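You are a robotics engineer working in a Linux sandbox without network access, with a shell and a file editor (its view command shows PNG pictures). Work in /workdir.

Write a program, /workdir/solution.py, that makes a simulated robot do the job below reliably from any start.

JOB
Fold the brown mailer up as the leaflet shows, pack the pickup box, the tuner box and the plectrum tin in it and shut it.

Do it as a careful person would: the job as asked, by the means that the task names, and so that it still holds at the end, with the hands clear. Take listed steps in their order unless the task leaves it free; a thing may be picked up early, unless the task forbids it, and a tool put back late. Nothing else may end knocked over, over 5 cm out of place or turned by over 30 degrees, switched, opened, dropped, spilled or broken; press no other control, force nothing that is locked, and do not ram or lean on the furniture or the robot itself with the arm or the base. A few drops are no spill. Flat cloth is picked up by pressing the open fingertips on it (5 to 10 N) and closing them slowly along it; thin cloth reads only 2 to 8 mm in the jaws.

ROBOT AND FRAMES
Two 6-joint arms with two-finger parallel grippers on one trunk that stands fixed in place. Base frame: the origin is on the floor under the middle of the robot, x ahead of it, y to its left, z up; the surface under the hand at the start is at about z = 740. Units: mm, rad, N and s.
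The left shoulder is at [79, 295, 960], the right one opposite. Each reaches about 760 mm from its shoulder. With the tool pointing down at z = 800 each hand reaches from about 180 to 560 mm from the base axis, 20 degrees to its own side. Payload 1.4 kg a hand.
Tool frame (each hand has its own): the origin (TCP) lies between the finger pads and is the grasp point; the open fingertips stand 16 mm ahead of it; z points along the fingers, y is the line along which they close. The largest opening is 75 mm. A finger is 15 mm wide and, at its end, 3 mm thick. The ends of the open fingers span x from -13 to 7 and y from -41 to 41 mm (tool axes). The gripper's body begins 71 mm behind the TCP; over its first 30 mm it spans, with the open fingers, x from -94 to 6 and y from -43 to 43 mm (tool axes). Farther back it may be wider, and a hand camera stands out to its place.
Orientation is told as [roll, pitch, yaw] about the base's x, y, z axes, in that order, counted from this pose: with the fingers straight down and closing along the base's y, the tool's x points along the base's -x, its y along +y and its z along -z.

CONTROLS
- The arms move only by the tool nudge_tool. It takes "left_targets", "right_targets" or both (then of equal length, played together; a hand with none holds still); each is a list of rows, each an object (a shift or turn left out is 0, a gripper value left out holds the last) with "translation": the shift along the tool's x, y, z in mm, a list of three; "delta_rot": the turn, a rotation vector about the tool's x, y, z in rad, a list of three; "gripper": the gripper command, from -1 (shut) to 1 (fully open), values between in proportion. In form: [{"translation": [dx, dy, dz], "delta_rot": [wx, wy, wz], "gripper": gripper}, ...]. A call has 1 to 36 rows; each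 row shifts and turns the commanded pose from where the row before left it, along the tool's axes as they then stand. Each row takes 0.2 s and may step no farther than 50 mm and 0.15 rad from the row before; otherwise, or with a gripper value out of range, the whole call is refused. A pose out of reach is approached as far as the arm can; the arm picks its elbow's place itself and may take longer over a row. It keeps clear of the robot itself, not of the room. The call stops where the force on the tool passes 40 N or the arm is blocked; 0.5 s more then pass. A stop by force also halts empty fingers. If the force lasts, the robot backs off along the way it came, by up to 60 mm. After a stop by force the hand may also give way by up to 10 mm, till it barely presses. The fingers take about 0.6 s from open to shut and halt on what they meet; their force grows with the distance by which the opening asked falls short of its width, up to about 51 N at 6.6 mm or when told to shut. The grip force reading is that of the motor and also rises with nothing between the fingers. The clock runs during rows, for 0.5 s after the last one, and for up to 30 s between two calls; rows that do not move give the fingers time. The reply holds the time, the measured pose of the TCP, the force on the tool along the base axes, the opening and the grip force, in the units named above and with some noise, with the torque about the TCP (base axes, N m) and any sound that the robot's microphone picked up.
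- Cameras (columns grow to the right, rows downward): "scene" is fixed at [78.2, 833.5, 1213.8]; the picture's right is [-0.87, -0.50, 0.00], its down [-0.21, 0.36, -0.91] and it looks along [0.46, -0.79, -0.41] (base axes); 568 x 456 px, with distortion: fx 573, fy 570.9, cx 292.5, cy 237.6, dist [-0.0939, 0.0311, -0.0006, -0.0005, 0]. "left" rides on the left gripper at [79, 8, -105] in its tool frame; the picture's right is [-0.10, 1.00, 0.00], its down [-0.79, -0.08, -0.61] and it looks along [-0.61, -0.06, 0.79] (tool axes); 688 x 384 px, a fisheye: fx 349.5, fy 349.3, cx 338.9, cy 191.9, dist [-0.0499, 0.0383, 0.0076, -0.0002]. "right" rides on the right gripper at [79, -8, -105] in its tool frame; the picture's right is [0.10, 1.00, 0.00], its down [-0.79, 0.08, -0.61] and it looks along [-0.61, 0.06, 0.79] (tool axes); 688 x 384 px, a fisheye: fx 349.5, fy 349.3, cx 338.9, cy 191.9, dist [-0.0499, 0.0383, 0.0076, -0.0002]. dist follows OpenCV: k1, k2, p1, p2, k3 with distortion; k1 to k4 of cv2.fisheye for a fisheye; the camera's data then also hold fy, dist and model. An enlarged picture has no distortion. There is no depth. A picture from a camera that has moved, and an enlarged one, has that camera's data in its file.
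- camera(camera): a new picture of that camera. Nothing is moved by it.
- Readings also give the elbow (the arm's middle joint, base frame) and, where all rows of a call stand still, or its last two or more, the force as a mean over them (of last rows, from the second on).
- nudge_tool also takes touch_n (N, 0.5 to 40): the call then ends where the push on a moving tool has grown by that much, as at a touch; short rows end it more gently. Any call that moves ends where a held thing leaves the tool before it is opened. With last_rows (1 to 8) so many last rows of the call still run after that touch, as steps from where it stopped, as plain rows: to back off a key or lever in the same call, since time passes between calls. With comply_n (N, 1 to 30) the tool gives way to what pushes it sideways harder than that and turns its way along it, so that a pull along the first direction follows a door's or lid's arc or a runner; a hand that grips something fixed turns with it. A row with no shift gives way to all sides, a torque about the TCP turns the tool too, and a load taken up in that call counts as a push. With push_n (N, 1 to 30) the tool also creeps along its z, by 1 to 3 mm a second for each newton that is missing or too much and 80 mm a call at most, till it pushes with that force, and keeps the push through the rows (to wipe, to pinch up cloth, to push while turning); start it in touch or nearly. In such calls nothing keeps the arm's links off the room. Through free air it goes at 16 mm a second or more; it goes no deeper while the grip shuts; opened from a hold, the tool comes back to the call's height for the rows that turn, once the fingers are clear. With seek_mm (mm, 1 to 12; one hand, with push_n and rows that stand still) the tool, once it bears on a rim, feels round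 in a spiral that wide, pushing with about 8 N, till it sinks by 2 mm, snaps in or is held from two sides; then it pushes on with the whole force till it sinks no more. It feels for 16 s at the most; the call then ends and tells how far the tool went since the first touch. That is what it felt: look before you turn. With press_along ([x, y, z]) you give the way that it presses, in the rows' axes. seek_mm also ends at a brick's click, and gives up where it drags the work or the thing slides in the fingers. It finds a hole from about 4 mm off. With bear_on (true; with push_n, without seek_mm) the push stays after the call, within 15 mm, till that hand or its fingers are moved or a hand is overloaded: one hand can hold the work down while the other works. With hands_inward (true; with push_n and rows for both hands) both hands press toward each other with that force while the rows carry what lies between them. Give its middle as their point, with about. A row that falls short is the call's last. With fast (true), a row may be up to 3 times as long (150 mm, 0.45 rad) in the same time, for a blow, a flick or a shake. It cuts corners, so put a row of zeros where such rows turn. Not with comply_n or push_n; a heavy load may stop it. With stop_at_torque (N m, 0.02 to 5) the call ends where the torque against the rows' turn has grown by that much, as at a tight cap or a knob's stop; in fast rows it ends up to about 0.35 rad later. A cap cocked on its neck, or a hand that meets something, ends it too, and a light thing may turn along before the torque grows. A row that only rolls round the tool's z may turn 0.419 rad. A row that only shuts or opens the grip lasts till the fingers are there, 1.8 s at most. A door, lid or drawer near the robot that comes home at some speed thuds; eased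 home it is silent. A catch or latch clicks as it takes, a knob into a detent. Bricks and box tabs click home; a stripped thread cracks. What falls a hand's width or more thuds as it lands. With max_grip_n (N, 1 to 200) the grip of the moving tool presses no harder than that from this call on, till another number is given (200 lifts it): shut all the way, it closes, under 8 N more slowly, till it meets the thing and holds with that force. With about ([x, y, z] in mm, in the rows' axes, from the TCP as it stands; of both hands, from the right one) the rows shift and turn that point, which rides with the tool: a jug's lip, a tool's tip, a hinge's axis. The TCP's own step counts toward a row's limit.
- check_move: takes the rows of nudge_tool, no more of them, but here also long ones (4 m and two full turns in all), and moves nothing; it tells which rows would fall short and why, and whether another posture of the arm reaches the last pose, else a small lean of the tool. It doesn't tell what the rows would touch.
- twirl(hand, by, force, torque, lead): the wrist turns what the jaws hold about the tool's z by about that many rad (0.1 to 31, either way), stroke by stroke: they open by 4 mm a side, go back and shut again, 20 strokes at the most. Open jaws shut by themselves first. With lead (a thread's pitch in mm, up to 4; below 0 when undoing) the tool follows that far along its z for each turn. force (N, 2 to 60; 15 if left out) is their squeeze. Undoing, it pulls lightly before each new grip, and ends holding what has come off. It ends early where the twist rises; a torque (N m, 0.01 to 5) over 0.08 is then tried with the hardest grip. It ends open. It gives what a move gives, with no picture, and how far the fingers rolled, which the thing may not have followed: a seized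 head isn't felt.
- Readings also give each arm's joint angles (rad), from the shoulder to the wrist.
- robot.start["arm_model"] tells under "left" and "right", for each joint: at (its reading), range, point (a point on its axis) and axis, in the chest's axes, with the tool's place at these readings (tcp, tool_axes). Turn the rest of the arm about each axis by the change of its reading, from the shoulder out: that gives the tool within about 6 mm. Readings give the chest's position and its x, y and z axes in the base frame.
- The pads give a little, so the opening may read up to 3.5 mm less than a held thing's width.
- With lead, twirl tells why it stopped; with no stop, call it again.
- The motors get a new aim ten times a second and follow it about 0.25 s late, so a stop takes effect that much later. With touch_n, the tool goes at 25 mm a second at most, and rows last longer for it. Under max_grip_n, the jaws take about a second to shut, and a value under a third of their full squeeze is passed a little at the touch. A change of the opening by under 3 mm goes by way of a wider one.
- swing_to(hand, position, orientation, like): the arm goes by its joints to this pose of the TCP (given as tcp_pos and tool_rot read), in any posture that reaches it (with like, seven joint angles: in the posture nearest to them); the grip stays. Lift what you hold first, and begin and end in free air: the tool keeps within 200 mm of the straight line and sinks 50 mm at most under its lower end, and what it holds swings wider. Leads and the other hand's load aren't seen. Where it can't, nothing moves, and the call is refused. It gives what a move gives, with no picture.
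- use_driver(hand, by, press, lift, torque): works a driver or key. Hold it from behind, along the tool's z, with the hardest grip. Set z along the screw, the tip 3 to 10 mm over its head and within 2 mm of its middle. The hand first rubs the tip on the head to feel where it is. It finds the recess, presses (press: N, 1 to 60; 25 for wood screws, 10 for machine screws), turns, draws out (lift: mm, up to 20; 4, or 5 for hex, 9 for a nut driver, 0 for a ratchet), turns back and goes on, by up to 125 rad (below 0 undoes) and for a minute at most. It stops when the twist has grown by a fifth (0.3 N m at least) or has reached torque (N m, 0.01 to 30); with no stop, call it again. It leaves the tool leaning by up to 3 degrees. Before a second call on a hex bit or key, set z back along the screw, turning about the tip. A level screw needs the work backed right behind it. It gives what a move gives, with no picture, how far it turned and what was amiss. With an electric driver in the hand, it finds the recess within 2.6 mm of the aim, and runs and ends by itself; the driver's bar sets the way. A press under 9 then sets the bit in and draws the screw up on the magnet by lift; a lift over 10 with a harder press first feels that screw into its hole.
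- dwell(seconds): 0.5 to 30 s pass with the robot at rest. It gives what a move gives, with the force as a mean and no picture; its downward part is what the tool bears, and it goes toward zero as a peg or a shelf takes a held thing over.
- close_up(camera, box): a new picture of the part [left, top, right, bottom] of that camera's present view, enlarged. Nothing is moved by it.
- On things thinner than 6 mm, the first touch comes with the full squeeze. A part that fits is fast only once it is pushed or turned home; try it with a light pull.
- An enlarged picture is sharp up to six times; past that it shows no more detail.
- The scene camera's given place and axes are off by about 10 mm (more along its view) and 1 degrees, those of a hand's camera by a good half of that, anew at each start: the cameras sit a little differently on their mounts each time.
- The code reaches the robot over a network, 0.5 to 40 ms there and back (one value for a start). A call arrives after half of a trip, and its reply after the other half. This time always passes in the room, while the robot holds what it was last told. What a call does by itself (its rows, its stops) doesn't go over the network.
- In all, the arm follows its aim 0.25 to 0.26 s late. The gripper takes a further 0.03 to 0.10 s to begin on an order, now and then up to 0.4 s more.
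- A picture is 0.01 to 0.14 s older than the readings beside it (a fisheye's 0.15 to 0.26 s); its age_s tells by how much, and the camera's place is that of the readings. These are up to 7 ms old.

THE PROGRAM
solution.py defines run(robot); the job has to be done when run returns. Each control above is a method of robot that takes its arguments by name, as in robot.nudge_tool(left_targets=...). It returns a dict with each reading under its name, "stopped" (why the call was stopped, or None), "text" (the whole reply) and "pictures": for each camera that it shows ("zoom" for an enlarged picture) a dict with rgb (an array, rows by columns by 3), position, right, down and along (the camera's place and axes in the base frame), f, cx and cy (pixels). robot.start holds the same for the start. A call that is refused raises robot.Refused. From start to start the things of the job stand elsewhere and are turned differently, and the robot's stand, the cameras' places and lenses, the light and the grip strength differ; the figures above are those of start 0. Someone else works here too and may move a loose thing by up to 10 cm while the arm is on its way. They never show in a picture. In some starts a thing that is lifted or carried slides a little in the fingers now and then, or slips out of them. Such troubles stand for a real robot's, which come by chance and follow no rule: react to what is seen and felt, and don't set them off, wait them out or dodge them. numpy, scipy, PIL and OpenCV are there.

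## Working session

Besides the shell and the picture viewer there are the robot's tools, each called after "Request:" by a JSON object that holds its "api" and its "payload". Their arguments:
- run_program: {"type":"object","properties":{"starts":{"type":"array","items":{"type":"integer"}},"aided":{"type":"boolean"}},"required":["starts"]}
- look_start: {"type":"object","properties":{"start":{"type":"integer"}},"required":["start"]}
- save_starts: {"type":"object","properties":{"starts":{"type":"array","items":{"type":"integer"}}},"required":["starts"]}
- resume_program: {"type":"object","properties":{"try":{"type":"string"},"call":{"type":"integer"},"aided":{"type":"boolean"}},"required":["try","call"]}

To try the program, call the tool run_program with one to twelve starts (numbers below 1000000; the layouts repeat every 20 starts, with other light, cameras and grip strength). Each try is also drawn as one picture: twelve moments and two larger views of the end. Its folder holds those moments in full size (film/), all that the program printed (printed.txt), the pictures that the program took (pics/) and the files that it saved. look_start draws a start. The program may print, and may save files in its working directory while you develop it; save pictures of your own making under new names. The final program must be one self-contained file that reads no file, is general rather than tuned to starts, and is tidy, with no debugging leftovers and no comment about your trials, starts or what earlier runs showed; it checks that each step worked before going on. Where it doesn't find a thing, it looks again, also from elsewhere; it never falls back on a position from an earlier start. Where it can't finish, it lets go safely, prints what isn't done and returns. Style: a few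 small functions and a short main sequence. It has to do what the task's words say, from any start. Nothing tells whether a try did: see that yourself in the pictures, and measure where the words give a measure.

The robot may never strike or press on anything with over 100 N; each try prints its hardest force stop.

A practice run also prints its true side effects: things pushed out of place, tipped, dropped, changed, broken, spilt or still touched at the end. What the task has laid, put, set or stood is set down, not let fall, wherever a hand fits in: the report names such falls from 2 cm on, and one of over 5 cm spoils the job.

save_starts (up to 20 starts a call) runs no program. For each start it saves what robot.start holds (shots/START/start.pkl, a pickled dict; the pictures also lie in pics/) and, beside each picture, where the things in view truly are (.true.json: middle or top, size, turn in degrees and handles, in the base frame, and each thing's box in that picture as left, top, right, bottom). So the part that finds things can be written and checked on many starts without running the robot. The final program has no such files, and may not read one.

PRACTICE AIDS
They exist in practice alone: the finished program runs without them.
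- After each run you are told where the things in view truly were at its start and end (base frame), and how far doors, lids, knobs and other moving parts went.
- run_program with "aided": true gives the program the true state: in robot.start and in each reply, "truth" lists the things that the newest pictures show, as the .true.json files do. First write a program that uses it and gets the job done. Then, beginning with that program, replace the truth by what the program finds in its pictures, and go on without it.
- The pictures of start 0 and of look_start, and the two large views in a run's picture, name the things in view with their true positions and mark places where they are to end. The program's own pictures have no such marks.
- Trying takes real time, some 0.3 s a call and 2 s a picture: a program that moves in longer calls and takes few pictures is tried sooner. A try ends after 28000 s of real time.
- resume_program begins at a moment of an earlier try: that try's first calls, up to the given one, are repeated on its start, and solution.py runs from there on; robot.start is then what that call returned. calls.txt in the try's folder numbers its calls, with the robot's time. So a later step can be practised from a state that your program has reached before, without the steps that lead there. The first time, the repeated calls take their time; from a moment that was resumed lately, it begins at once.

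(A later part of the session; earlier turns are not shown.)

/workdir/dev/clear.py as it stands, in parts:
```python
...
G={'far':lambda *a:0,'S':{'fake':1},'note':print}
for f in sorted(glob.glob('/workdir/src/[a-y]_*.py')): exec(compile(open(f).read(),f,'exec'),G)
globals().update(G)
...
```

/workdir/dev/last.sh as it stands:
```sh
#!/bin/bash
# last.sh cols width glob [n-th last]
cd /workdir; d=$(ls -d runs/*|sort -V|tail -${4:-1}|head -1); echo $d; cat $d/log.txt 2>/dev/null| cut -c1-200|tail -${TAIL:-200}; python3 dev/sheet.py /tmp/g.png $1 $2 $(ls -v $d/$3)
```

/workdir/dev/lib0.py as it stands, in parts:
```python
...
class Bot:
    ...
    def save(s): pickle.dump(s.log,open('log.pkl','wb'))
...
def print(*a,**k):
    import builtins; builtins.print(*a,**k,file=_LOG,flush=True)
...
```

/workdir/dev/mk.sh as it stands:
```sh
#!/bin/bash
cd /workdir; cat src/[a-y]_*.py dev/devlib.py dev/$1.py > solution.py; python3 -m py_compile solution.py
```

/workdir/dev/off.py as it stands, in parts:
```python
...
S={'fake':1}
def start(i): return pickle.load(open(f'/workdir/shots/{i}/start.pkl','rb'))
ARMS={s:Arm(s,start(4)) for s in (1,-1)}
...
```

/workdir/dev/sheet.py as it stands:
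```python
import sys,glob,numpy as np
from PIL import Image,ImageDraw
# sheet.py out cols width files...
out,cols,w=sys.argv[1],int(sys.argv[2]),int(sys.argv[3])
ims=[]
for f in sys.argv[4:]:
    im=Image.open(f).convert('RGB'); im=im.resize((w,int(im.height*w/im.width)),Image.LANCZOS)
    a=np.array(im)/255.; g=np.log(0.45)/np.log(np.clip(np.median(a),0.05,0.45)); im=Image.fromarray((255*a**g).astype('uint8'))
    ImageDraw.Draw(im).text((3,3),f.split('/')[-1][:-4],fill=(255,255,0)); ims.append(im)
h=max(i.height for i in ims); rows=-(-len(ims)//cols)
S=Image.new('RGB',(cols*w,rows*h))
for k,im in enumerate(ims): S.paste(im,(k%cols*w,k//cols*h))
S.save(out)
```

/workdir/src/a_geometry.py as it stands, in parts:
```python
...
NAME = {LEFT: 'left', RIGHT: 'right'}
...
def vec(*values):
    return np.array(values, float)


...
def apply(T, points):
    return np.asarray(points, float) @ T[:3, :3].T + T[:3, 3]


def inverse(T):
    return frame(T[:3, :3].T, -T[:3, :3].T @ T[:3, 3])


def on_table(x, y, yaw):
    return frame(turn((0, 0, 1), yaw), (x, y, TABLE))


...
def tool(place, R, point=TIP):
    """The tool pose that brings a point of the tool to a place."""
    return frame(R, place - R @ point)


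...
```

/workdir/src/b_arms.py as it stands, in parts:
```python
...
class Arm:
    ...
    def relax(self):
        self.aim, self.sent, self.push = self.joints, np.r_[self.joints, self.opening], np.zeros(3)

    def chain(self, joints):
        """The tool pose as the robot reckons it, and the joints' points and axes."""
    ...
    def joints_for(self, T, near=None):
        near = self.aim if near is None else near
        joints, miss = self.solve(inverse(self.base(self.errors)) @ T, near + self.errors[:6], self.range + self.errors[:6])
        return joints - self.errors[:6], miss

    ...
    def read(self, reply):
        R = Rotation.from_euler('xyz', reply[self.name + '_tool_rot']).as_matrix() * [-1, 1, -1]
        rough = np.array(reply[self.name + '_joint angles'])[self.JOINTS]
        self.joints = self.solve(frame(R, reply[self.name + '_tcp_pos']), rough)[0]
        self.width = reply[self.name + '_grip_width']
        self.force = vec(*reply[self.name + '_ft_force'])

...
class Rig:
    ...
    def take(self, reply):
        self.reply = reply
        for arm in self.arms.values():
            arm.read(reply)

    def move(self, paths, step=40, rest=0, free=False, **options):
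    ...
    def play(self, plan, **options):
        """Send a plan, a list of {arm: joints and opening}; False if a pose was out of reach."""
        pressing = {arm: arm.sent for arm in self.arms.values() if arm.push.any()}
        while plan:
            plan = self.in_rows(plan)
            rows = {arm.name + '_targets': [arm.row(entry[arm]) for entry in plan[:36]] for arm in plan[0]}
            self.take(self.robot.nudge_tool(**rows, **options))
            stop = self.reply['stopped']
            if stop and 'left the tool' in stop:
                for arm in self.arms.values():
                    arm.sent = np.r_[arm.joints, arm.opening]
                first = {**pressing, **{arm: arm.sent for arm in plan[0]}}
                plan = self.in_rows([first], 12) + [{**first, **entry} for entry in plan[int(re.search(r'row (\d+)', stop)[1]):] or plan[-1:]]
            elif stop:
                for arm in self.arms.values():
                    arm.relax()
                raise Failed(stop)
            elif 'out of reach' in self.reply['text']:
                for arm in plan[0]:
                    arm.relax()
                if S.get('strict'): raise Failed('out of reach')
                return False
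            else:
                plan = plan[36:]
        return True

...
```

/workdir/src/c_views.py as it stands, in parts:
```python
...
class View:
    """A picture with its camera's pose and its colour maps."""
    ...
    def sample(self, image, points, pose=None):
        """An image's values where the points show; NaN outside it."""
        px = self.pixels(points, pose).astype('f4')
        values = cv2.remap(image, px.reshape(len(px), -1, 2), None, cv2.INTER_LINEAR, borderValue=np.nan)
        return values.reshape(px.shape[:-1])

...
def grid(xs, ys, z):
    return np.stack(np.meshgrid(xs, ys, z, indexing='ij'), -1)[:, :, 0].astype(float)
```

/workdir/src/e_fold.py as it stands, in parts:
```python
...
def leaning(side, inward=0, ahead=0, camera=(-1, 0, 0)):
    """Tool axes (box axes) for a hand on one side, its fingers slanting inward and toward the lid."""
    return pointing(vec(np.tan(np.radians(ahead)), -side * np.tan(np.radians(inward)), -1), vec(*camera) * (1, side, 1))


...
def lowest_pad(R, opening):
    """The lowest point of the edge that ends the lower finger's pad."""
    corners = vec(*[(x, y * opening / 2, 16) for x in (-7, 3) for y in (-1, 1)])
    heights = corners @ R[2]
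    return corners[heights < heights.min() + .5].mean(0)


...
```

```bash
cd /workdir; cat runs/071_start4/log.txt | cut -c1-260; cat runs/071_start4/calls.txt | tail -12 | cut -c1-300
```

```text
resumed 254
[256]off l:67,140,126 e2,-3,8 F-1,-0,0 w55 r:65,-142,120 e1,0,2 F-1,-0,0 w55 bm@394,55,741,0,0 llw=104 rlw=104
[260]hold l:-1,85,62 e1,1,-2 F-2,3,22 w13 bm@394,54,741,0,0 lbe=91
[261]bear l:-1,85,62 e1,1,-2 F-2,3,23 w13 
[262] r:75,-43,197 e3,3,5 F4,1,0 w60 bm@394,53,741,0,0
[263]gripped r:69,-47,186 e-2,-1,-6 F0,-1,-0 w2 
[265]c84 r:58,-48,185 e-3,-2,-5 F0,2,3 w2 tf=19 l=5
[266]c84 r:48,-49,181 e-3,-3,-3 F1,1,1 w2 tf=48
[267]c78 r:55,-49,172 e-1,-3,0 F-1,0,0 w2 tf=85 l=-1
[268]c100 r:17,-48,174 e-1,-2,-1 F3,4,0 w2 lwt=94 liw=86 tf=61 l=10 bw=89
[269]c115 r:-9,-47,167 e-2,-1,-1 F2,-3,6 w2 tf=48 l=22 bw=91
[270]c126 r:-24,-46,158 e-2,-1,1 F3,1,-0 w2 bm@394,53,742,0,0 tf=42 l=32
   FAR 1 right [361.8  -3.1 896.9] 8.7 [ 0.7  0.5  2.7 -1.5  1.2 -1.5]
[271]c118 r:-10,-50,165 e0,-4,0 F-0,-0,-0 w2 bm@394,53,741,0,0 tf=46 l=24
[272]c109 r:4,-48,173 e-1,-2,-1 F0,-0,1 w2 bm@394,53,742,0,0 l=15
[273]let go r:-24,-117,185 e-1,-3,-3 F0,1,-1 w44 bm@394,53,741,0,0 l=13 tf=42
[275]above l:-1,87,61 e1,1,-2 F-1,2,21 w13 r:30,-3,206 e-0,-3,-1 F-1,-2,-1 w74 
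[277]s118 l:-1,87,61 e1,1,-2 F-2,3,22 w13 r:-2,-0,166 e-5,-0,-3 F1,0,3 w74 tf=60 l=25
[278]s128 l:-1,87,61 e1,1,-2 F-2,3,21 w13 r:-17,-1,142 e-4,-1,-2 F1,1,2 w74 tf=69 l=36
[279]s132 l:-1,87,61 e1,1,-2 F-2,4,22 w13 r:-20,-2,122 e-7,-2,-5 F-2,-2,2 w74 tf=78 l=45
[280]s134 l:-1,87,61 e1,1,-2 F-1,1,21 w13 r:-17,-2,110 e-9,-2,-5 F-2,-0,1 w74 tf=92 l=48
[281]s136 l:-1,87,61 e1,1,-2 F-2,2,21 w13 r:-5,-2,106 e-6,-2,0 F-4,-1,3 w74 tf=109
[282]s140 l:-1,87,61 e1,1,-2 F-1,2,22 w13 r:-3,-2,101 e-5,-2,3 F-3,-2,4 w74 l=50 tf=115
   [283] left the tool
[284]in l:-8,81,77 e0,0,0 F1,2,4 w11 r:-13,-0,91 e0,0,0 F-1,-0,2 w54 bm@396,50,741,1,0 tf=108 lwt=93 l=65 lbe=90 bw=85
   STOP stopped in row 9 (left hand): the arm was blocked (hand on something outside); the commanded pose is now the measured one ['stops so far: 1', 'stopped in row 9 (left hand): the arm was blocked (hand on something outside); the commanded pose is now the 
FAILED stopped in row 9 (left hand): the arm was blocked (hand on something outside); t
274 678.9 s close_up
275 682.8 s nudge_tool
276 682.9 s camera
277 684.9 s nudge_tool
278 686.2 s nudge_tool
279 687.4 s nudge_tool
280 688.4 s nudge_tool
281 689.3 s nudge_tool
282 690.3 s nudge_tool
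283 692.8 s nudge_tool
284 695.1 s nudge_tool
285 695.1 s close_up
```

```bash
cd /workdir; python3 - <<'E'
import re
p='src/b_arms.py'; s=open(p).read()
s=s.replace("""        self.aim, self.sent, self.push = self.joints, np.r_[self.joints, self.opening], np.zeros(3)
""","""        self.aim, self.sent, self.push = self.joints, np.r_[self.joints, self.opening], np.zeros(3)
        self.bearing = False
""")
s=s.replace("""        pressing = {arm: arm.sent for arm in self.arms.values() if arm.push.any()}
""","""        for arm in plan[0]:
            arm.bearing = options.get('bear_on', False)
        loose = [arm for arm in self.arms.values() if not arm.bearing]
        pressing = {arm: arm.sent for arm in loose if arm.push.any()}
""")
s=s.replace("""                for arm in self.arms.values():
                    arm.sent = np.r_[arm.joints, arm.opening]
                first""","""                for arm in loose:
                    arm.sent = np.r_[arm.joints, arm.opening]
                first""")
open(p,'w').write(s)
E
dev/mk.sh e25; python3 dev/fake.py 061_start4 254
```

```text
[268]c126 r:-36,-44,136 e-13,1,-20 F0,0,0 w2     FAR 2 right [355.8  -2.1 896.9] 9.4 [ 0.8  0.4  2.8 -1.5  1.2 -1.5]
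dry run done [282]off l:-13,120,-19 e-11,32
```

Request:
{"api": "resume_program", "payload": {"try": "061_start4", "call": 254, "aided": true}}

```text
start 4: the program ran to its end; ended at 717 s after 42 calls; force stops 0; side effects: none; picture: runs/072_start4/film.png
truly, at the start (base frame, mm): brown mailer middle [350.0, 23.0, 741.0], turned -88.0 degrees; pickup box middle [485.0, 279.0, 749.0], turned 94.0 degrees; brown mailer inside top [354.0, 23.0, 743.0], turned -88.0 degrees; tuner box middle [460.0, -209.0, 748.0], turned -97.0 degrees; plectrum tin middle [578.0, -170.0, 748.0], turned 2.0 degrees; brown mailer right inner wall middle [355.0, -173.0, 741.0], turned to -0.0 degrees (shut 90.0, open 0.0); brown mailer right wall top middle [354.0, -137.0, 741.0], turned to -0.0 degrees (shut 90.0, open 0.0); brown mailer right outer wall middle [353.0, -99.0, 741.0], turned to -0.0 degrees (shut 90.0, open 0.0); red plug middle [383.0, -325.0, 747.0], turned -90.0 degrees; brown mailer right front ear middle [269.0, -87.0, 741.0], turned to -0.0 degrees (shut 90.0, open 0.0); brown mailer right back ear middle [437.0, -82.0, 741.0], turned to 0.0 degrees (shut 90.0, open 0.0); brown mailer left front ear middle [263.0, 128.0, 741.0], turned to -0.0 degrees (shut 90.0, open 0.0); red patch lead middle [284.0, -355.0, 743.0]; brown mailer front wall middle [265.0, 21.0, 741.0], turned to 0.0 degrees (shut 90.0, open 0.0); red plug middle [383.0, -385.0, 747.0], turned -90.0 degrees; brown mailer left outer wall middle [346.0, 146.0, 741.0], turned to -0.0 degrees (shut 90.0, open 0.0)
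truly, at the end (base frame, mm): brown mailer middle [396.0, 49.0, 741.0], turned -89.0 degrees; pickup box middle [485.0, 279.0, 749.0], turned 94.0 degrees; tuner box middle [460.0, -209.0, 748.0], turned -97.0 degrees; plectrum tin middle [578.0, -170.0, 748.0], turned 2.0 degrees; brown mailer left wall top middle [394.0, 134.0, 809.0], turned to 93.9 degrees (shut 90.0, open 0.0); brown mailer left outer wall middle [394.0, 137.0, 776.0], turned to 89.6 degrees (shut 90.0, open 0.0); brown mailer left inner wall middle [395.0, 130.0, 776.0], turned to 85.5 degrees (shut 90.0, open 0.0); brown mailer left back ear middle [424.0, 135.0, 774.0], turned to 89.5 degrees (shut 90.0, open 0.0); brown mailer left lid wing middle [399.0, 120.0, 783.0], turned to 103.2 degrees (shut 90.0, open 0.0); brown mailer lid middle [399.0, 49.0, 807.0], turned to 93.2 degrees (shut 90.0, open 0.0); brown mailer back wall middle [448.0, 50.0, 776.0], turned to 89.4 degrees (shut 90.0, open 0.0); brown mailer tuck flap middle [349.0, 48.0, 774.0], turned to 86.3 degrees (shut 90.0, open 0.0); brown mailer front wall middle [345.0, 48.0, 775.0], turned to 89.7 degrees (shut 90.0, open 0.0); brown mailer right wall top middle [399.0, -36.0, 810.0], turned to 85.3 degrees (shut 90.0, open 0.0); brown mailer right lid wing middle [402.0, -22.0, 783.0], turned to 103.2 degrees (shut 90.0, open 0.0); brown mailer right front ear middle [370.0, -37.0, 774.0], turned to 89.5 degrees (shut 90.0, open 0.0)
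truly, parts that move: brown mailer right inner wall turns from 90 (shut) to 0 (open) degrees: -0 at the start, -0 to 94.1 on the way, 94.1 at the end; brown mailer right wall top turns from 90 (shut) to 0 (open) degrees: -0 at the start, -0 to 85.7 on the way, 85.3 at the end; brown mailer right outer wall turns from 90 (shut) to 0 (open) degrees: -0 at the start, -0 to 89.6 on the way, 89.6 at the end; brown mailer right front ear turns from 90 (shut) to 0 (open) degrees: -0 at the start, -0 to 89.5 on the way, 89.5 at the end; brown mailer right back ear turns from 90 (shut) to 0 (open) degrees: 0 at the start, 0 to 89.4 on the way, 89.4 at the end; brown mailer left front ear turns from 90 (shut) to 0 (open) degrees: -0 at the start, -0 to 90.2 on the way, 90.1 at the end; brown mailer front wall turns from 90 (shut) to 0 (open) degrees: 0 at the start, 0 to 89.8 on the way, 89.7 at the end; brown mailer left outer wall turns from 90 (shut) to 0 (open) degrees: -0 at the start, -0 to 90.4 on the way, 89.6 at the end
```

```bash
cd /workdir; TAIL=14 dev/last.sh 3 520 's*.png'
```

```text
runs/072_start4
[273]let go r:-23,-116,187 e1,-2,-2 F2,0,-2 w44 l=11
[275]above l:-1,87,61 e1,0,-2 F-0,2,21 w13 r:31,-3,207 e1,-3,-0 F-1,-1,-0 w74 tf=43
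[277]s118 l:-1,87,61 e1,-0,-2 F-1,2,21 w13 r:-0,-1,167 e-3,-1,-2 F1,0,2 w74 tf=63 l=23
[278]s128 l:-1,87,61 e1,-0,-2 F-1,2,22 w13 r:-15,-2,143 e-3,-1,-1 F3,3,2 w74 tf=73 l=34
[279]s132 l:-1,87,61 e1,-0,-2 F-1,3,21 w13 r:-19,-3,123 e-6,-3,-3 F2,2,3 w74 tf=82 l=43
[280]s134 l:-1,87,61 e1,-0,-2 F-2,2,22 w13 r:-14,-2,112 e-6,-2,-3 F-4,-1,3 w74 bm@396,51,741,1,0 tf=96
[281]s136 l:-1,87,61 e1,-0,-2 F-2,2,21 w13 r:-1,-2,108 e-2,-2,2 F-2,-1,3 w74 tf=114
[282]s140 l:-1,87,61 e1,-0,-2 F-1,2,22 w13 r:-2,-3,101 e-5,-3,3 F-3,0,4 w74 l=48
   [283] left the tool
[284]in l:-1,87,61 e1,-0,-2 F-1,3,21 w13 r:-11,-2,78 e0,-2,-2 F-2,1,4 w54 bm@397,51,741,1,0 l=73 bw=85
[286]off flap l:-1,87,61 e1,-0,-2 F-1,2,21 w13 r:-22,-1,79 e1,-1,-1 F1,1,2 w66 tf=99 l=75
[288]pressed l:-1,87,61 e1,-0,-2 F-2,3,22 w13 r:-32,-3,69 e4,-3,-2 F-2,-2,6 w74 l=93 tf=86
[290]off l:-1,87,61 e1,-1,-2 F-2,2,22 w13 r:-35,-2,165 e2,-2,-4 F1,0,-1 w74 bw=89
[291] l:-1,84,67 e1,-2,3 F-3,-1,1 w12 r:-35,-2,165 e1,-2,-4 F1,0,-1 w74 bm@396,49,741,1,0 lbe=90
```

View /tmp/g.png

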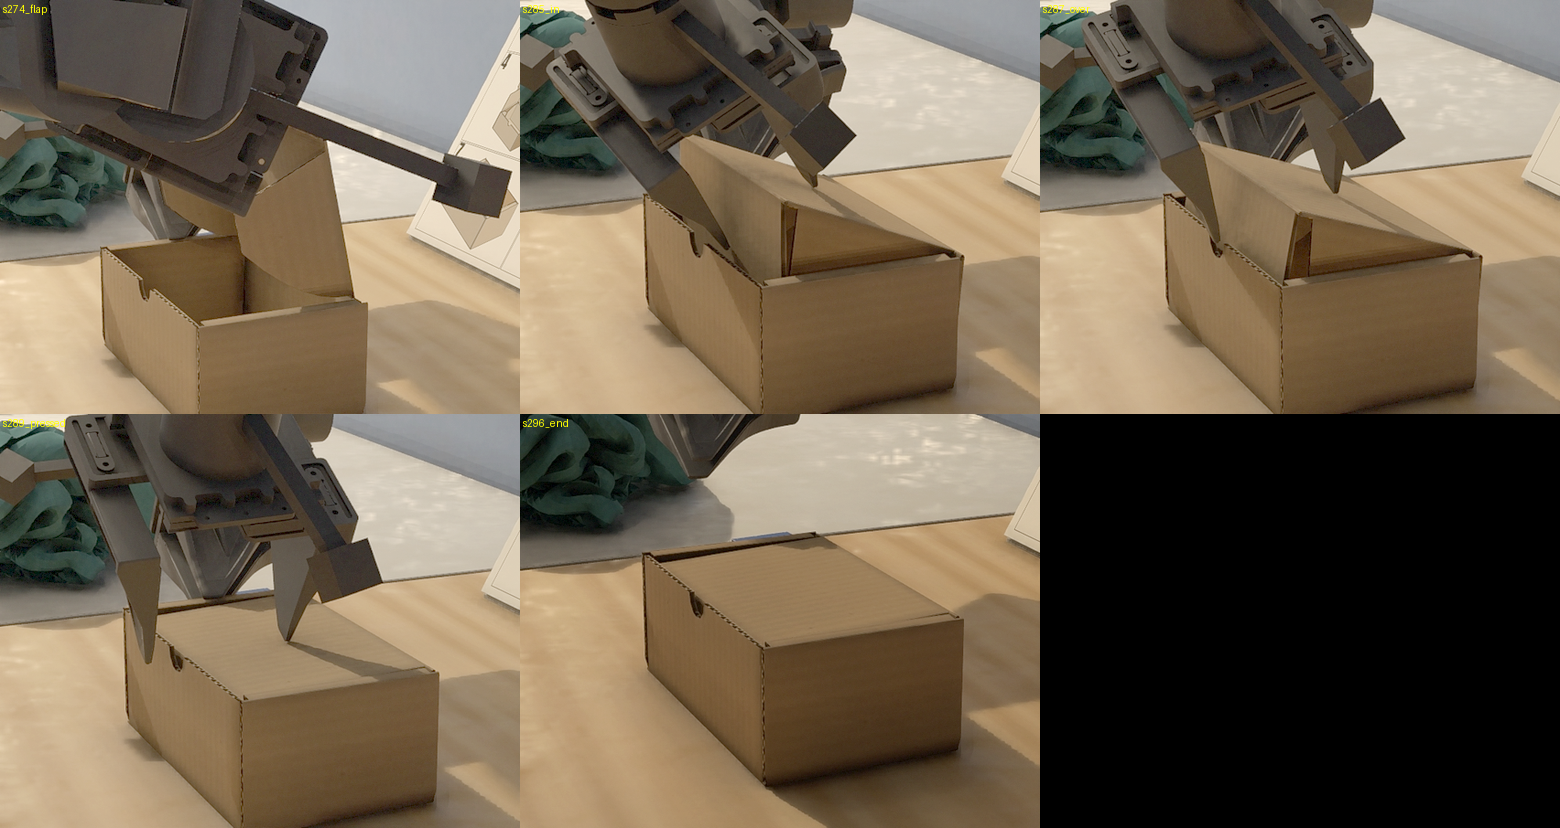

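```bash
cd /workdir; cp -r src /tmp/src_072; cat dev/lay.py; python3 - <<'E'
import json,glob
for s in (0,):
    for f in sorted(glob.glob(f'/workdir/shots/{s}/pics/*.true.json')):
        d=json.load(open(f)); print(f)
        for t in d if isinstance(d,list) else d.get('things',d):
            if 'mailer ' not in t['name']: print('  ',t)
E
```

```text
import sys,pickle,json; sys.path.insert(0,'dev')
from vis import *
from PIL import Image
ims=[]; LAY={}
for i in range(20):
    T={}; L=[]
    for cam in ['scene','left','right']:
        th=json.load(open(f'shots/{i}/pics/000_{cam}.true.json'))['things']; T.update({t['name']:t for t in th}); L+=th
    t=T['brown mailer']; c=np.array(t['centre'][:2]); yaw=(t['yaw']+90+180)%360-180; B=rz(yaw)[:2,:2]; LAY[i]=(c,yaw,T)
    im=np.full((300,380,3),255,'u1'); f=lambda X:np.int32(np.c_[190-np.array(X)[:,1]*.36,300-np.array(X)[:,0]*.36])
    H=np.array(HALF); H=np.vstack([H,H[::-1]*[1,-1]]); cv2.fillPoly(im,[f(H@B.T+c)],(200,170,130))
    for t in L:
        if 'mailer' in t['name'] and 'leaflet' not in t['name']: continue
        col={'pickup box':(0,0,255),'tuner box':(230,200,0),'plectrum tin':(255,0,0)}.get(t['name'],(90,90,90))
        if 'corners' in t: P=np.array(t['corners'])[:,:2]
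        elif 'size' in t and 'centre' in t:
            sz=t['size'][:2] if t.get('tilt',0)<60 else t['size'][1:][::-1]
            P=np.array([[1,1],[1,-1],[-1,-1],[-1,1]])*sz/2@rz(t['yaw'])[:2,:2].T+t['centre'][:2]
        else: continue
        cv2.polylines(im,[f(P)],True,col,2 if col[0]!=90 else 1)
    for x in range(100,801,100): cv2.line(im,tuple(f([[x,520]])[0].tolist()),tuple(f([[x,500]])[0].tolist()),(0,0,0))
    for y in (300,-300): cv2.circle(im,tuple(f([[60,y]])[0].tolist()),int(560*.36),(0,200,0)); cv2.circle(im,tuple(f([[60,y]])[0].tolist()),5,(0,0,0))
    cv2.putText(im,f'{i}: {c[0]:.0f},{c[1]:.0f} {yaw:.0f}',(120,290),0,.5,(0,0,0)); ims.append(im)
pickle.dump(LAY,open('dev/lay.pkl','wb'))
print(sorted({n for i in LAY for n in LAY[i][2] if 'brown mailer ' not in n}))
Image.fromarray(np.vstack([np.hstack(ims[k:k+5]) for k in range(0,20,5)])).save('/tmp/g.png')
/workdir/shots/0/pics/000_left.true.json
   {'name': 'brown mailer', 'centre': [378.0, 131.0, 741.0], 'size': [176.0, 103.0, 3.0], 'yaw': -112.0, 'tilt': 0, 'foot_top_z': [740.0, 743.0], 'box': [174, 21, 373, 162]}
   {'name': 'pickup box', 'centre': [510.0, 378.0, 749.0], 'size': [90.0, 44.0, 18.0], 'yaw': -94.0, 'tilt': 0, 'foot_top_z': [740.0, 758.0], 'box': [483, 160, 548, 201]}
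   {'name': 'tuner box', 'centre': [480.0, -163.0, 748.0], 'size': [64.0, 46.0, 17.0], 'yaw': -37.0, 'tilt': 0, 'foot_top_z': [740.0, 757.0], 'box': [82, 183, 115, 232]}
   {'name': 'plectrum tin', 'centre': [357.0, -183.0, 748.0], 'size': [59.0, 39.0, 16.0], 'yaw': -171.0, 'tilt': 0, 'foot_top_z': [740.0, 756.0], 'box': [25, 110, 71, 164]}
/workdir/shots/0/pics/000_right.true.json
   {'name': 'brown mailer', 'centre': [378.0, 131.0, 741.0], 'size': [176.0, 103.0, 3.0], 'yaw': -112.0, 'tilt': 0, 'foot_top_z': [740.0, 743.0], 'box': [428, 41, 590, 191]}
   {'name': 'pickup box', 'centre': [510.0, 378.0, 749.0], 'size': [90.0, 44.0, 18.0], 'yaw': -94.0, 'tilt': 0, 'foot_top_z': [740.0, 758.0], 'box': [584, 209, 637, 246]}
   {'name': 'tuner box', 'centre': [480.0, -163.0, 748.0], 'size': [64.0, 46.0, 17.0], 'yaw': -37.0, 'tilt': 0, 'foot_top_z': [740.0, 757.0], 'box': [248, 149, 285, 212]}
   {'name': 'plectrum tin', 'centre': [357.0, -183.0, 748.0], 'size': [59.0, 39.0, 16.0], 'yaw': -171.0, 'tilt': 0, 'foot_top_z': [740.0, 756.0], 'box': [198, 48, 255, 113]}
/workdir/shots/0/pics/000_scene.true.json
   {'name': 'brown mailer', 'centre': [378.0, 131.0, 741.0], 'size': [176.0, 103.0, 3.0], 'yaw': -112.0, 'tilt': 0, 'foot_top_z': [740.0, 743.0], 'box': [285, 281, 414, 347]}
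   {'name': 'pickup box', 'centre': [510.0, 378.0, 749.0], 'size': [90.0, 44.0, 18.0], 'yaw': -94.0, 'tilt': 0, 'foot_top_z': [740.0, 758.0], 'box': [143, 339, 215, 395]}
   {'name': 'tuner box', 'centre': [480.0, -163.0, 748.0], 'size': [64.0, 46.0, 17.0], 'yaw': -37.0, 'tilt': 0, 'foot_top_z': [740.0, 757.0], 'box': [350, 218, 384, 240]}
   {'name': 'plectrum tin', 'centre': [357.0, -183.0, 748.0], 'size': [59.0, 39.0, 16.0], 'yaw': -171.0, 'tilt': 0, 'foot_top_z': [740.0, 756.0], 'box': [411, 229, 444, 247]}
```

```bash
cd /workdir; python3 dev/lay.py
```

```text
['brown mailer', 'pickup box', 'plectrum tin', 'red patch lead', 'red plug', 'tuner box', 'white plug', 'yellow plug', 'yellow power lead']
```

View /tmp/g.png

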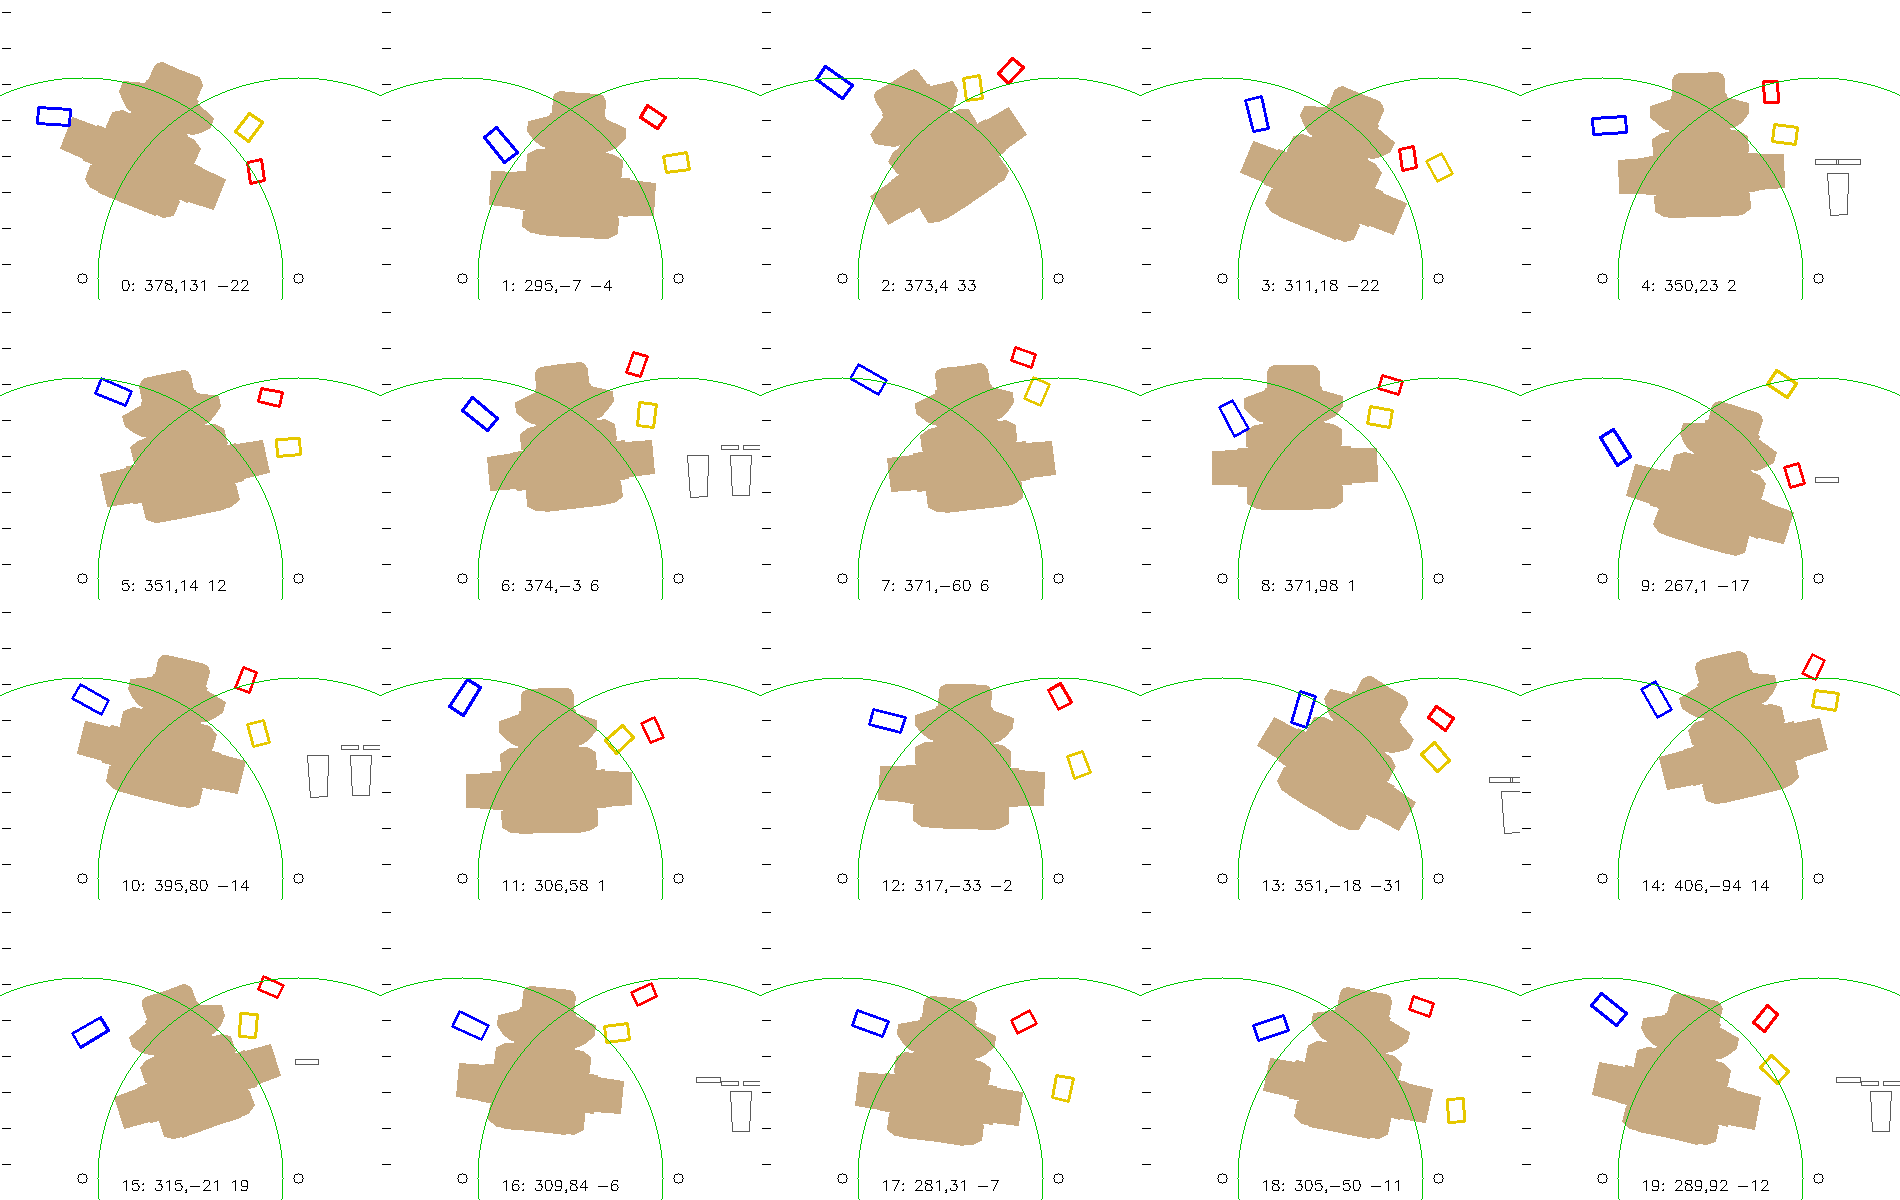

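```bash
cd /workdir; cat > /tmp/top.py <<'E'
import sys,pickle,glob,numpy as np,cv2
from PIL import Image
G={'far':lambda *a:0,'S':{'fake':1},'note':print}
for f in sorted(glob.glob('/workdir/src/[a-y]_*.py')): exec(compile(open(f).read(),f,'exec'),G)
globals().update(G)
ims=[]
for i in range(20):
    st=pickle.load(open(f'/workdir/shots/{i}/start.pkl','rb'))
    v=View(st['pictures']['scene'])
    g=grid(np.arange(850,50,-2.6),np.arange(560,-560,-2.95),740)
    im=np.stack([v.sample(v.picture['rgb'][...,k].astype('f4'),g) for k in range(3)],-1)
    im=np.ascontiguousarray(np.nan_to_num(im).astype('u1'))
    for x in range(100,851,100): cv2.line(im,(0,int((850-x)/2.6)),(8,int((850-x)/2.6)),(255,0,0))
    for y in range(-500,501,100): cv2.line(im,(int((560-y)/2.95),0),(int((560-y)/2.95),8 if y else 20),(255,0,0))
    cv2.putText(im,str(i),(10,25),0,.7,(255,255,255),2); ims.append(im)
Image.fromarray(np.vstack([np.hstack(ims[k:k+5]) for k in range(0,20,5)])).save('/tmp/g.png')
E
python3 /tmp/top.py
```

```text
(no output)
```

View /tmp/g.png

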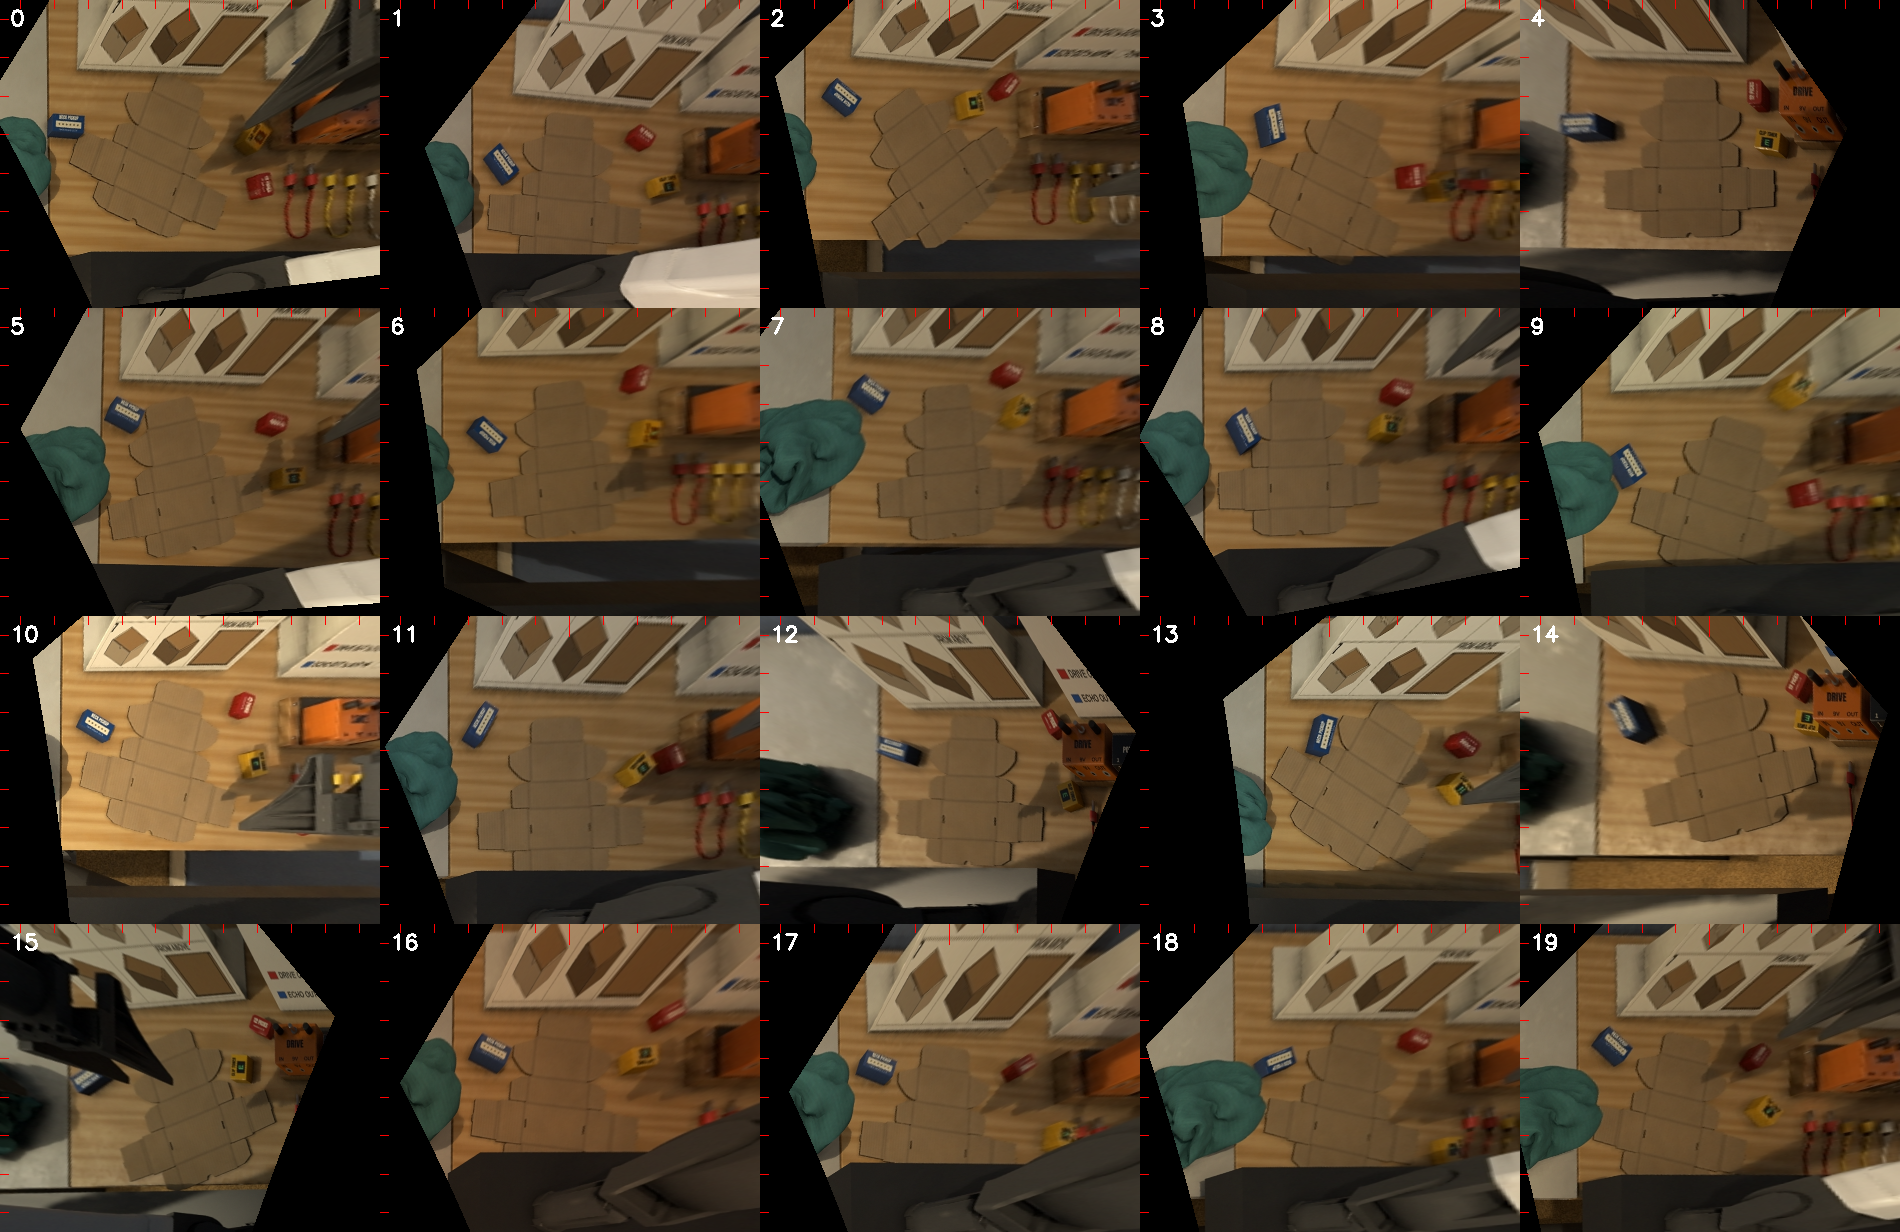

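```bash
cd /workdir; cat > /tmp/r1.py <<'E'
import sys; sys.path.insert(0,'/workdir/dev')
from clear import *
LAY=pickle.load(open('/workdir/dev/lay.pkl','rb'))
def corners(t):
    return apply(on_table(*t['centre'][:2],t['yaw']),[(a*t['size'][0]/2,b*t['size'][1]/2,0) for a in np.linspace(-1,1,9) for b in np.linspace(-1,1,9)])
for i,(c,yaw,T) in LAY.items():
    B=on_table(*c,yaw); out=[]
    P=np.vstack([apply(inverse(B),corners(T[n])) for n in('pickup box','tuner box','plectrum tin') if n in T])
    for s in(1,-1):
        ms=[]
        for ahead in(0,10,20):
            R=leaning(s,45,ahead); m=0
            for pl in((177,s*141,0),(177,s*115,6),(177,s*141,70)):
                m=max(m,ARM[s].joints_for(B@tool(vec(*pl),R,lowest_pad(R,24)),ARM[s].at)[1])
            ms.append(round(m))
        R=leaning(-s,25,10,(0,1,0)); h=ARM[-s].joints_for(B@tool(vec(150,-s*50,0),R),ARM[-s].at)[1]
        R=leaning(-s,25,16,(0,1,0)); h2=ARM[-s].joints_for(B@tool(vec(150,-s*50,105),R),ARM[-s].at)[1]
        d=np.hypot(np.maximum(abs(P[:,0]-190)-30,0),np.maximum(abs(P[:,1]*s-155)-20,0)).min()
        out.append(f'{NAME[s]:5} miss{ms} H{h:.0f},{h2:.0f} item{d:.0f}')
    print(i,c,yaw,*out,sep=' | ')
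E
python3 /tmp/r1.py; cat dev/e5.py dev/e6.py | head -40
```

```text
0 | [378. 131.] | -22.0 | left  miss[137, 127, 110] H0,0 item117 | right miss[0, 0, 0] H0,0 item29
1 | [295.  -7.] | -4.0 | left  miss[0, 0, 0] H0,0 item29 | right miss[0, 0, 0] H0,0 item4
2 | [373.   4.] | 33.0 | left  miss[0, 0, 0] H1,0 item97 | right miss[83, 68, 51] H0,0 item0
3 | [311.  18.] | -22.0 | left  miss[100, 73, 0] H0,0 item59 | right miss[0, 0, 0] H0,0 item0
4 | [350.  23.] | 2.0 | left  miss[0, 0, 0] H0,0 item32 | right miss[0, 0, 0] H0,0 item6
5 | [351.  14.] | 12.0 | left  miss[0, 0, 0] H0,0 item6 | right miss[23, 60, 0] H0,0 item67
6 | [374.  -3.] | 6.0 | left  miss[0, 0, 0] H0,0 item17 | right miss[18, 1, 0] H0,0 item22
7 | [371. -60.] | 6.0 | left  miss[0, 0, 0] H0,0 item53 | right miss[19, 2, 0] H0,0 item0
8 | [371.  98.] | 1.0 | left  miss[29, 0, 0] H0,0 item0 | right miss[43, 0, 0] H0,0 item36
9 | [267.   1.] | -17.0 | left  miss[0, 0, 0] H0,0 item123 | right miss[0, 0, 0] H0,0 item0
10 | [395.  80.] | -14.0 | left  miss[131, 119, 93] H0,0 item40 | right miss[0, 0, 0] H0,0 item18
11 | [306.  58.] | 1.0 | left  miss[0, 0, 0] H0,0 item46 | right miss[0, 0, 0] H0,0 item10
12 | [317. -33.] | -2.0 | left  miss[0, 0, 0] H0,0 item0 | right miss[0, 0, 0] H0,0 item75
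13 | [351. -18.] | -31.0 | left  miss[151, 142, 127] H0,0 item5 | right miss[0, 0, 0] H0,0 item1
14 | [406. -94.] | 14.0 | left  miss[0, 0, 0] H0,0 item0 | right miss[58, 43, 25] H0,0 item38
15 | [315. -21.] | 19.0 | left  miss[0, 0, 0] H0,0 item11 | right miss[21, 51, 0] H0,0 item9
16 | [309.  84.] | -6.0 | left  miss[0, 0, 0] H0,0 item0 | right miss[0, 0, 0] H0,0 item0
17 | [281.  31.] | -7.0 | left  miss[0, 0, 0] H0,0 item0 | right miss[0, 0, 0] H0,0 item10
18 | [305. -50.] | -11.0 | left  miss[0, 0, 0] H0,0 item30 | right miss[0, 0, 0] H0,0 item24
19 | [289.  92.] | -12.0 | left  miss[0, 0, 0] H0,0 item9 | right miss[0, 0, 0] H0,0 item18
def run(robot):
    rig=begin(robot); B=S['box']
    v=shot(rig,'flat',(30,0,0),200); seen,n=fit_blank(v,B); corr=B@seen@inverse(v.pose); note('scene',n,corr)
    P=vec(350,0,860); d=unit(P-apply(corr,v.pose[:3,3])); out=[]
    side=np.cross(d,(0,0,1)); dn=np.cross(d,side)
    for k,(cam,op) in enumerate(((side*np.sign(-side[0]),0),(side*np.sign(-side[0]),75),(d,0),(d,75),(-d,0),(-d,75))):
        for h in (RIGHT,LEFT):
            T=frame(pointing(dn*np.sign(-dn[2]),cam),P)
            if rig[h].reaches(T):
                rig.go(h,(T,op),rest=3,tag='pose'); v=shot(rig,f'g{k}',apply(inverse(B)@T,(0,0,-70)),115); out.append((k,v.picture,corr@v.pose,rig[h].pose)); rig.go(h,parked(h)); break
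    pickle.dump(out,open('g.pkl','wb'))
def run(robot):
    rig=begin(robot,'014_start4'); B=S['box']; s=RIGHT
    hold_down(rig,-s,B,(-20,-s*45),leaning(-s,25,0,(0,1,0)),45)
    drag(rig,-s,B,B@frame(p=(-65,0,0))); shot(rig,'dragged',(60,0,0),250); B=truebox() if not S.get('fake') else B@frame(p=(-65,0,0))
    R=leaning(s,25,-10,(0,1,0))
    pry(rig,s,B,(207,s*90),(.95,s*.3),arc((51.5,0,1.5),(0,-1,0),(207,s*90,0),(4,10,18,26)),R,35)
    shot(rig,'pried',(120,0,60),200)
    tip=lowest_tip(R,35)
    for a in ((35,45),(60,75),(90,100)):
        rig.go(s,*[(B@tool(p,R,tip),FREE) for p in arc((51.5,0,1.5),(0,-1,0),(185,s*84,-8),a)],step=20,tag=f'arc{a}')
        shot(rig,'arc',(60,0,100),200)
    rig.go(s,*[B@tool(p,R,tip) for p in arc((51.5,0,1.5),(0,-1,0),(185,s*84,-8),(85,70,55,40))],step=20,tag=f'back')
    shot(rig,'back',(60,0,100),200)
```

```bash
cd /workdir; python3 dev/sheet.py /tmp/g.png 3 640 shots/{17,14,12}/pics/000_right.png shots/{17,14,12}/pics/000_left.png shots/{17,14,12}/pics/000_scene.png
```

```text
(no output)
```

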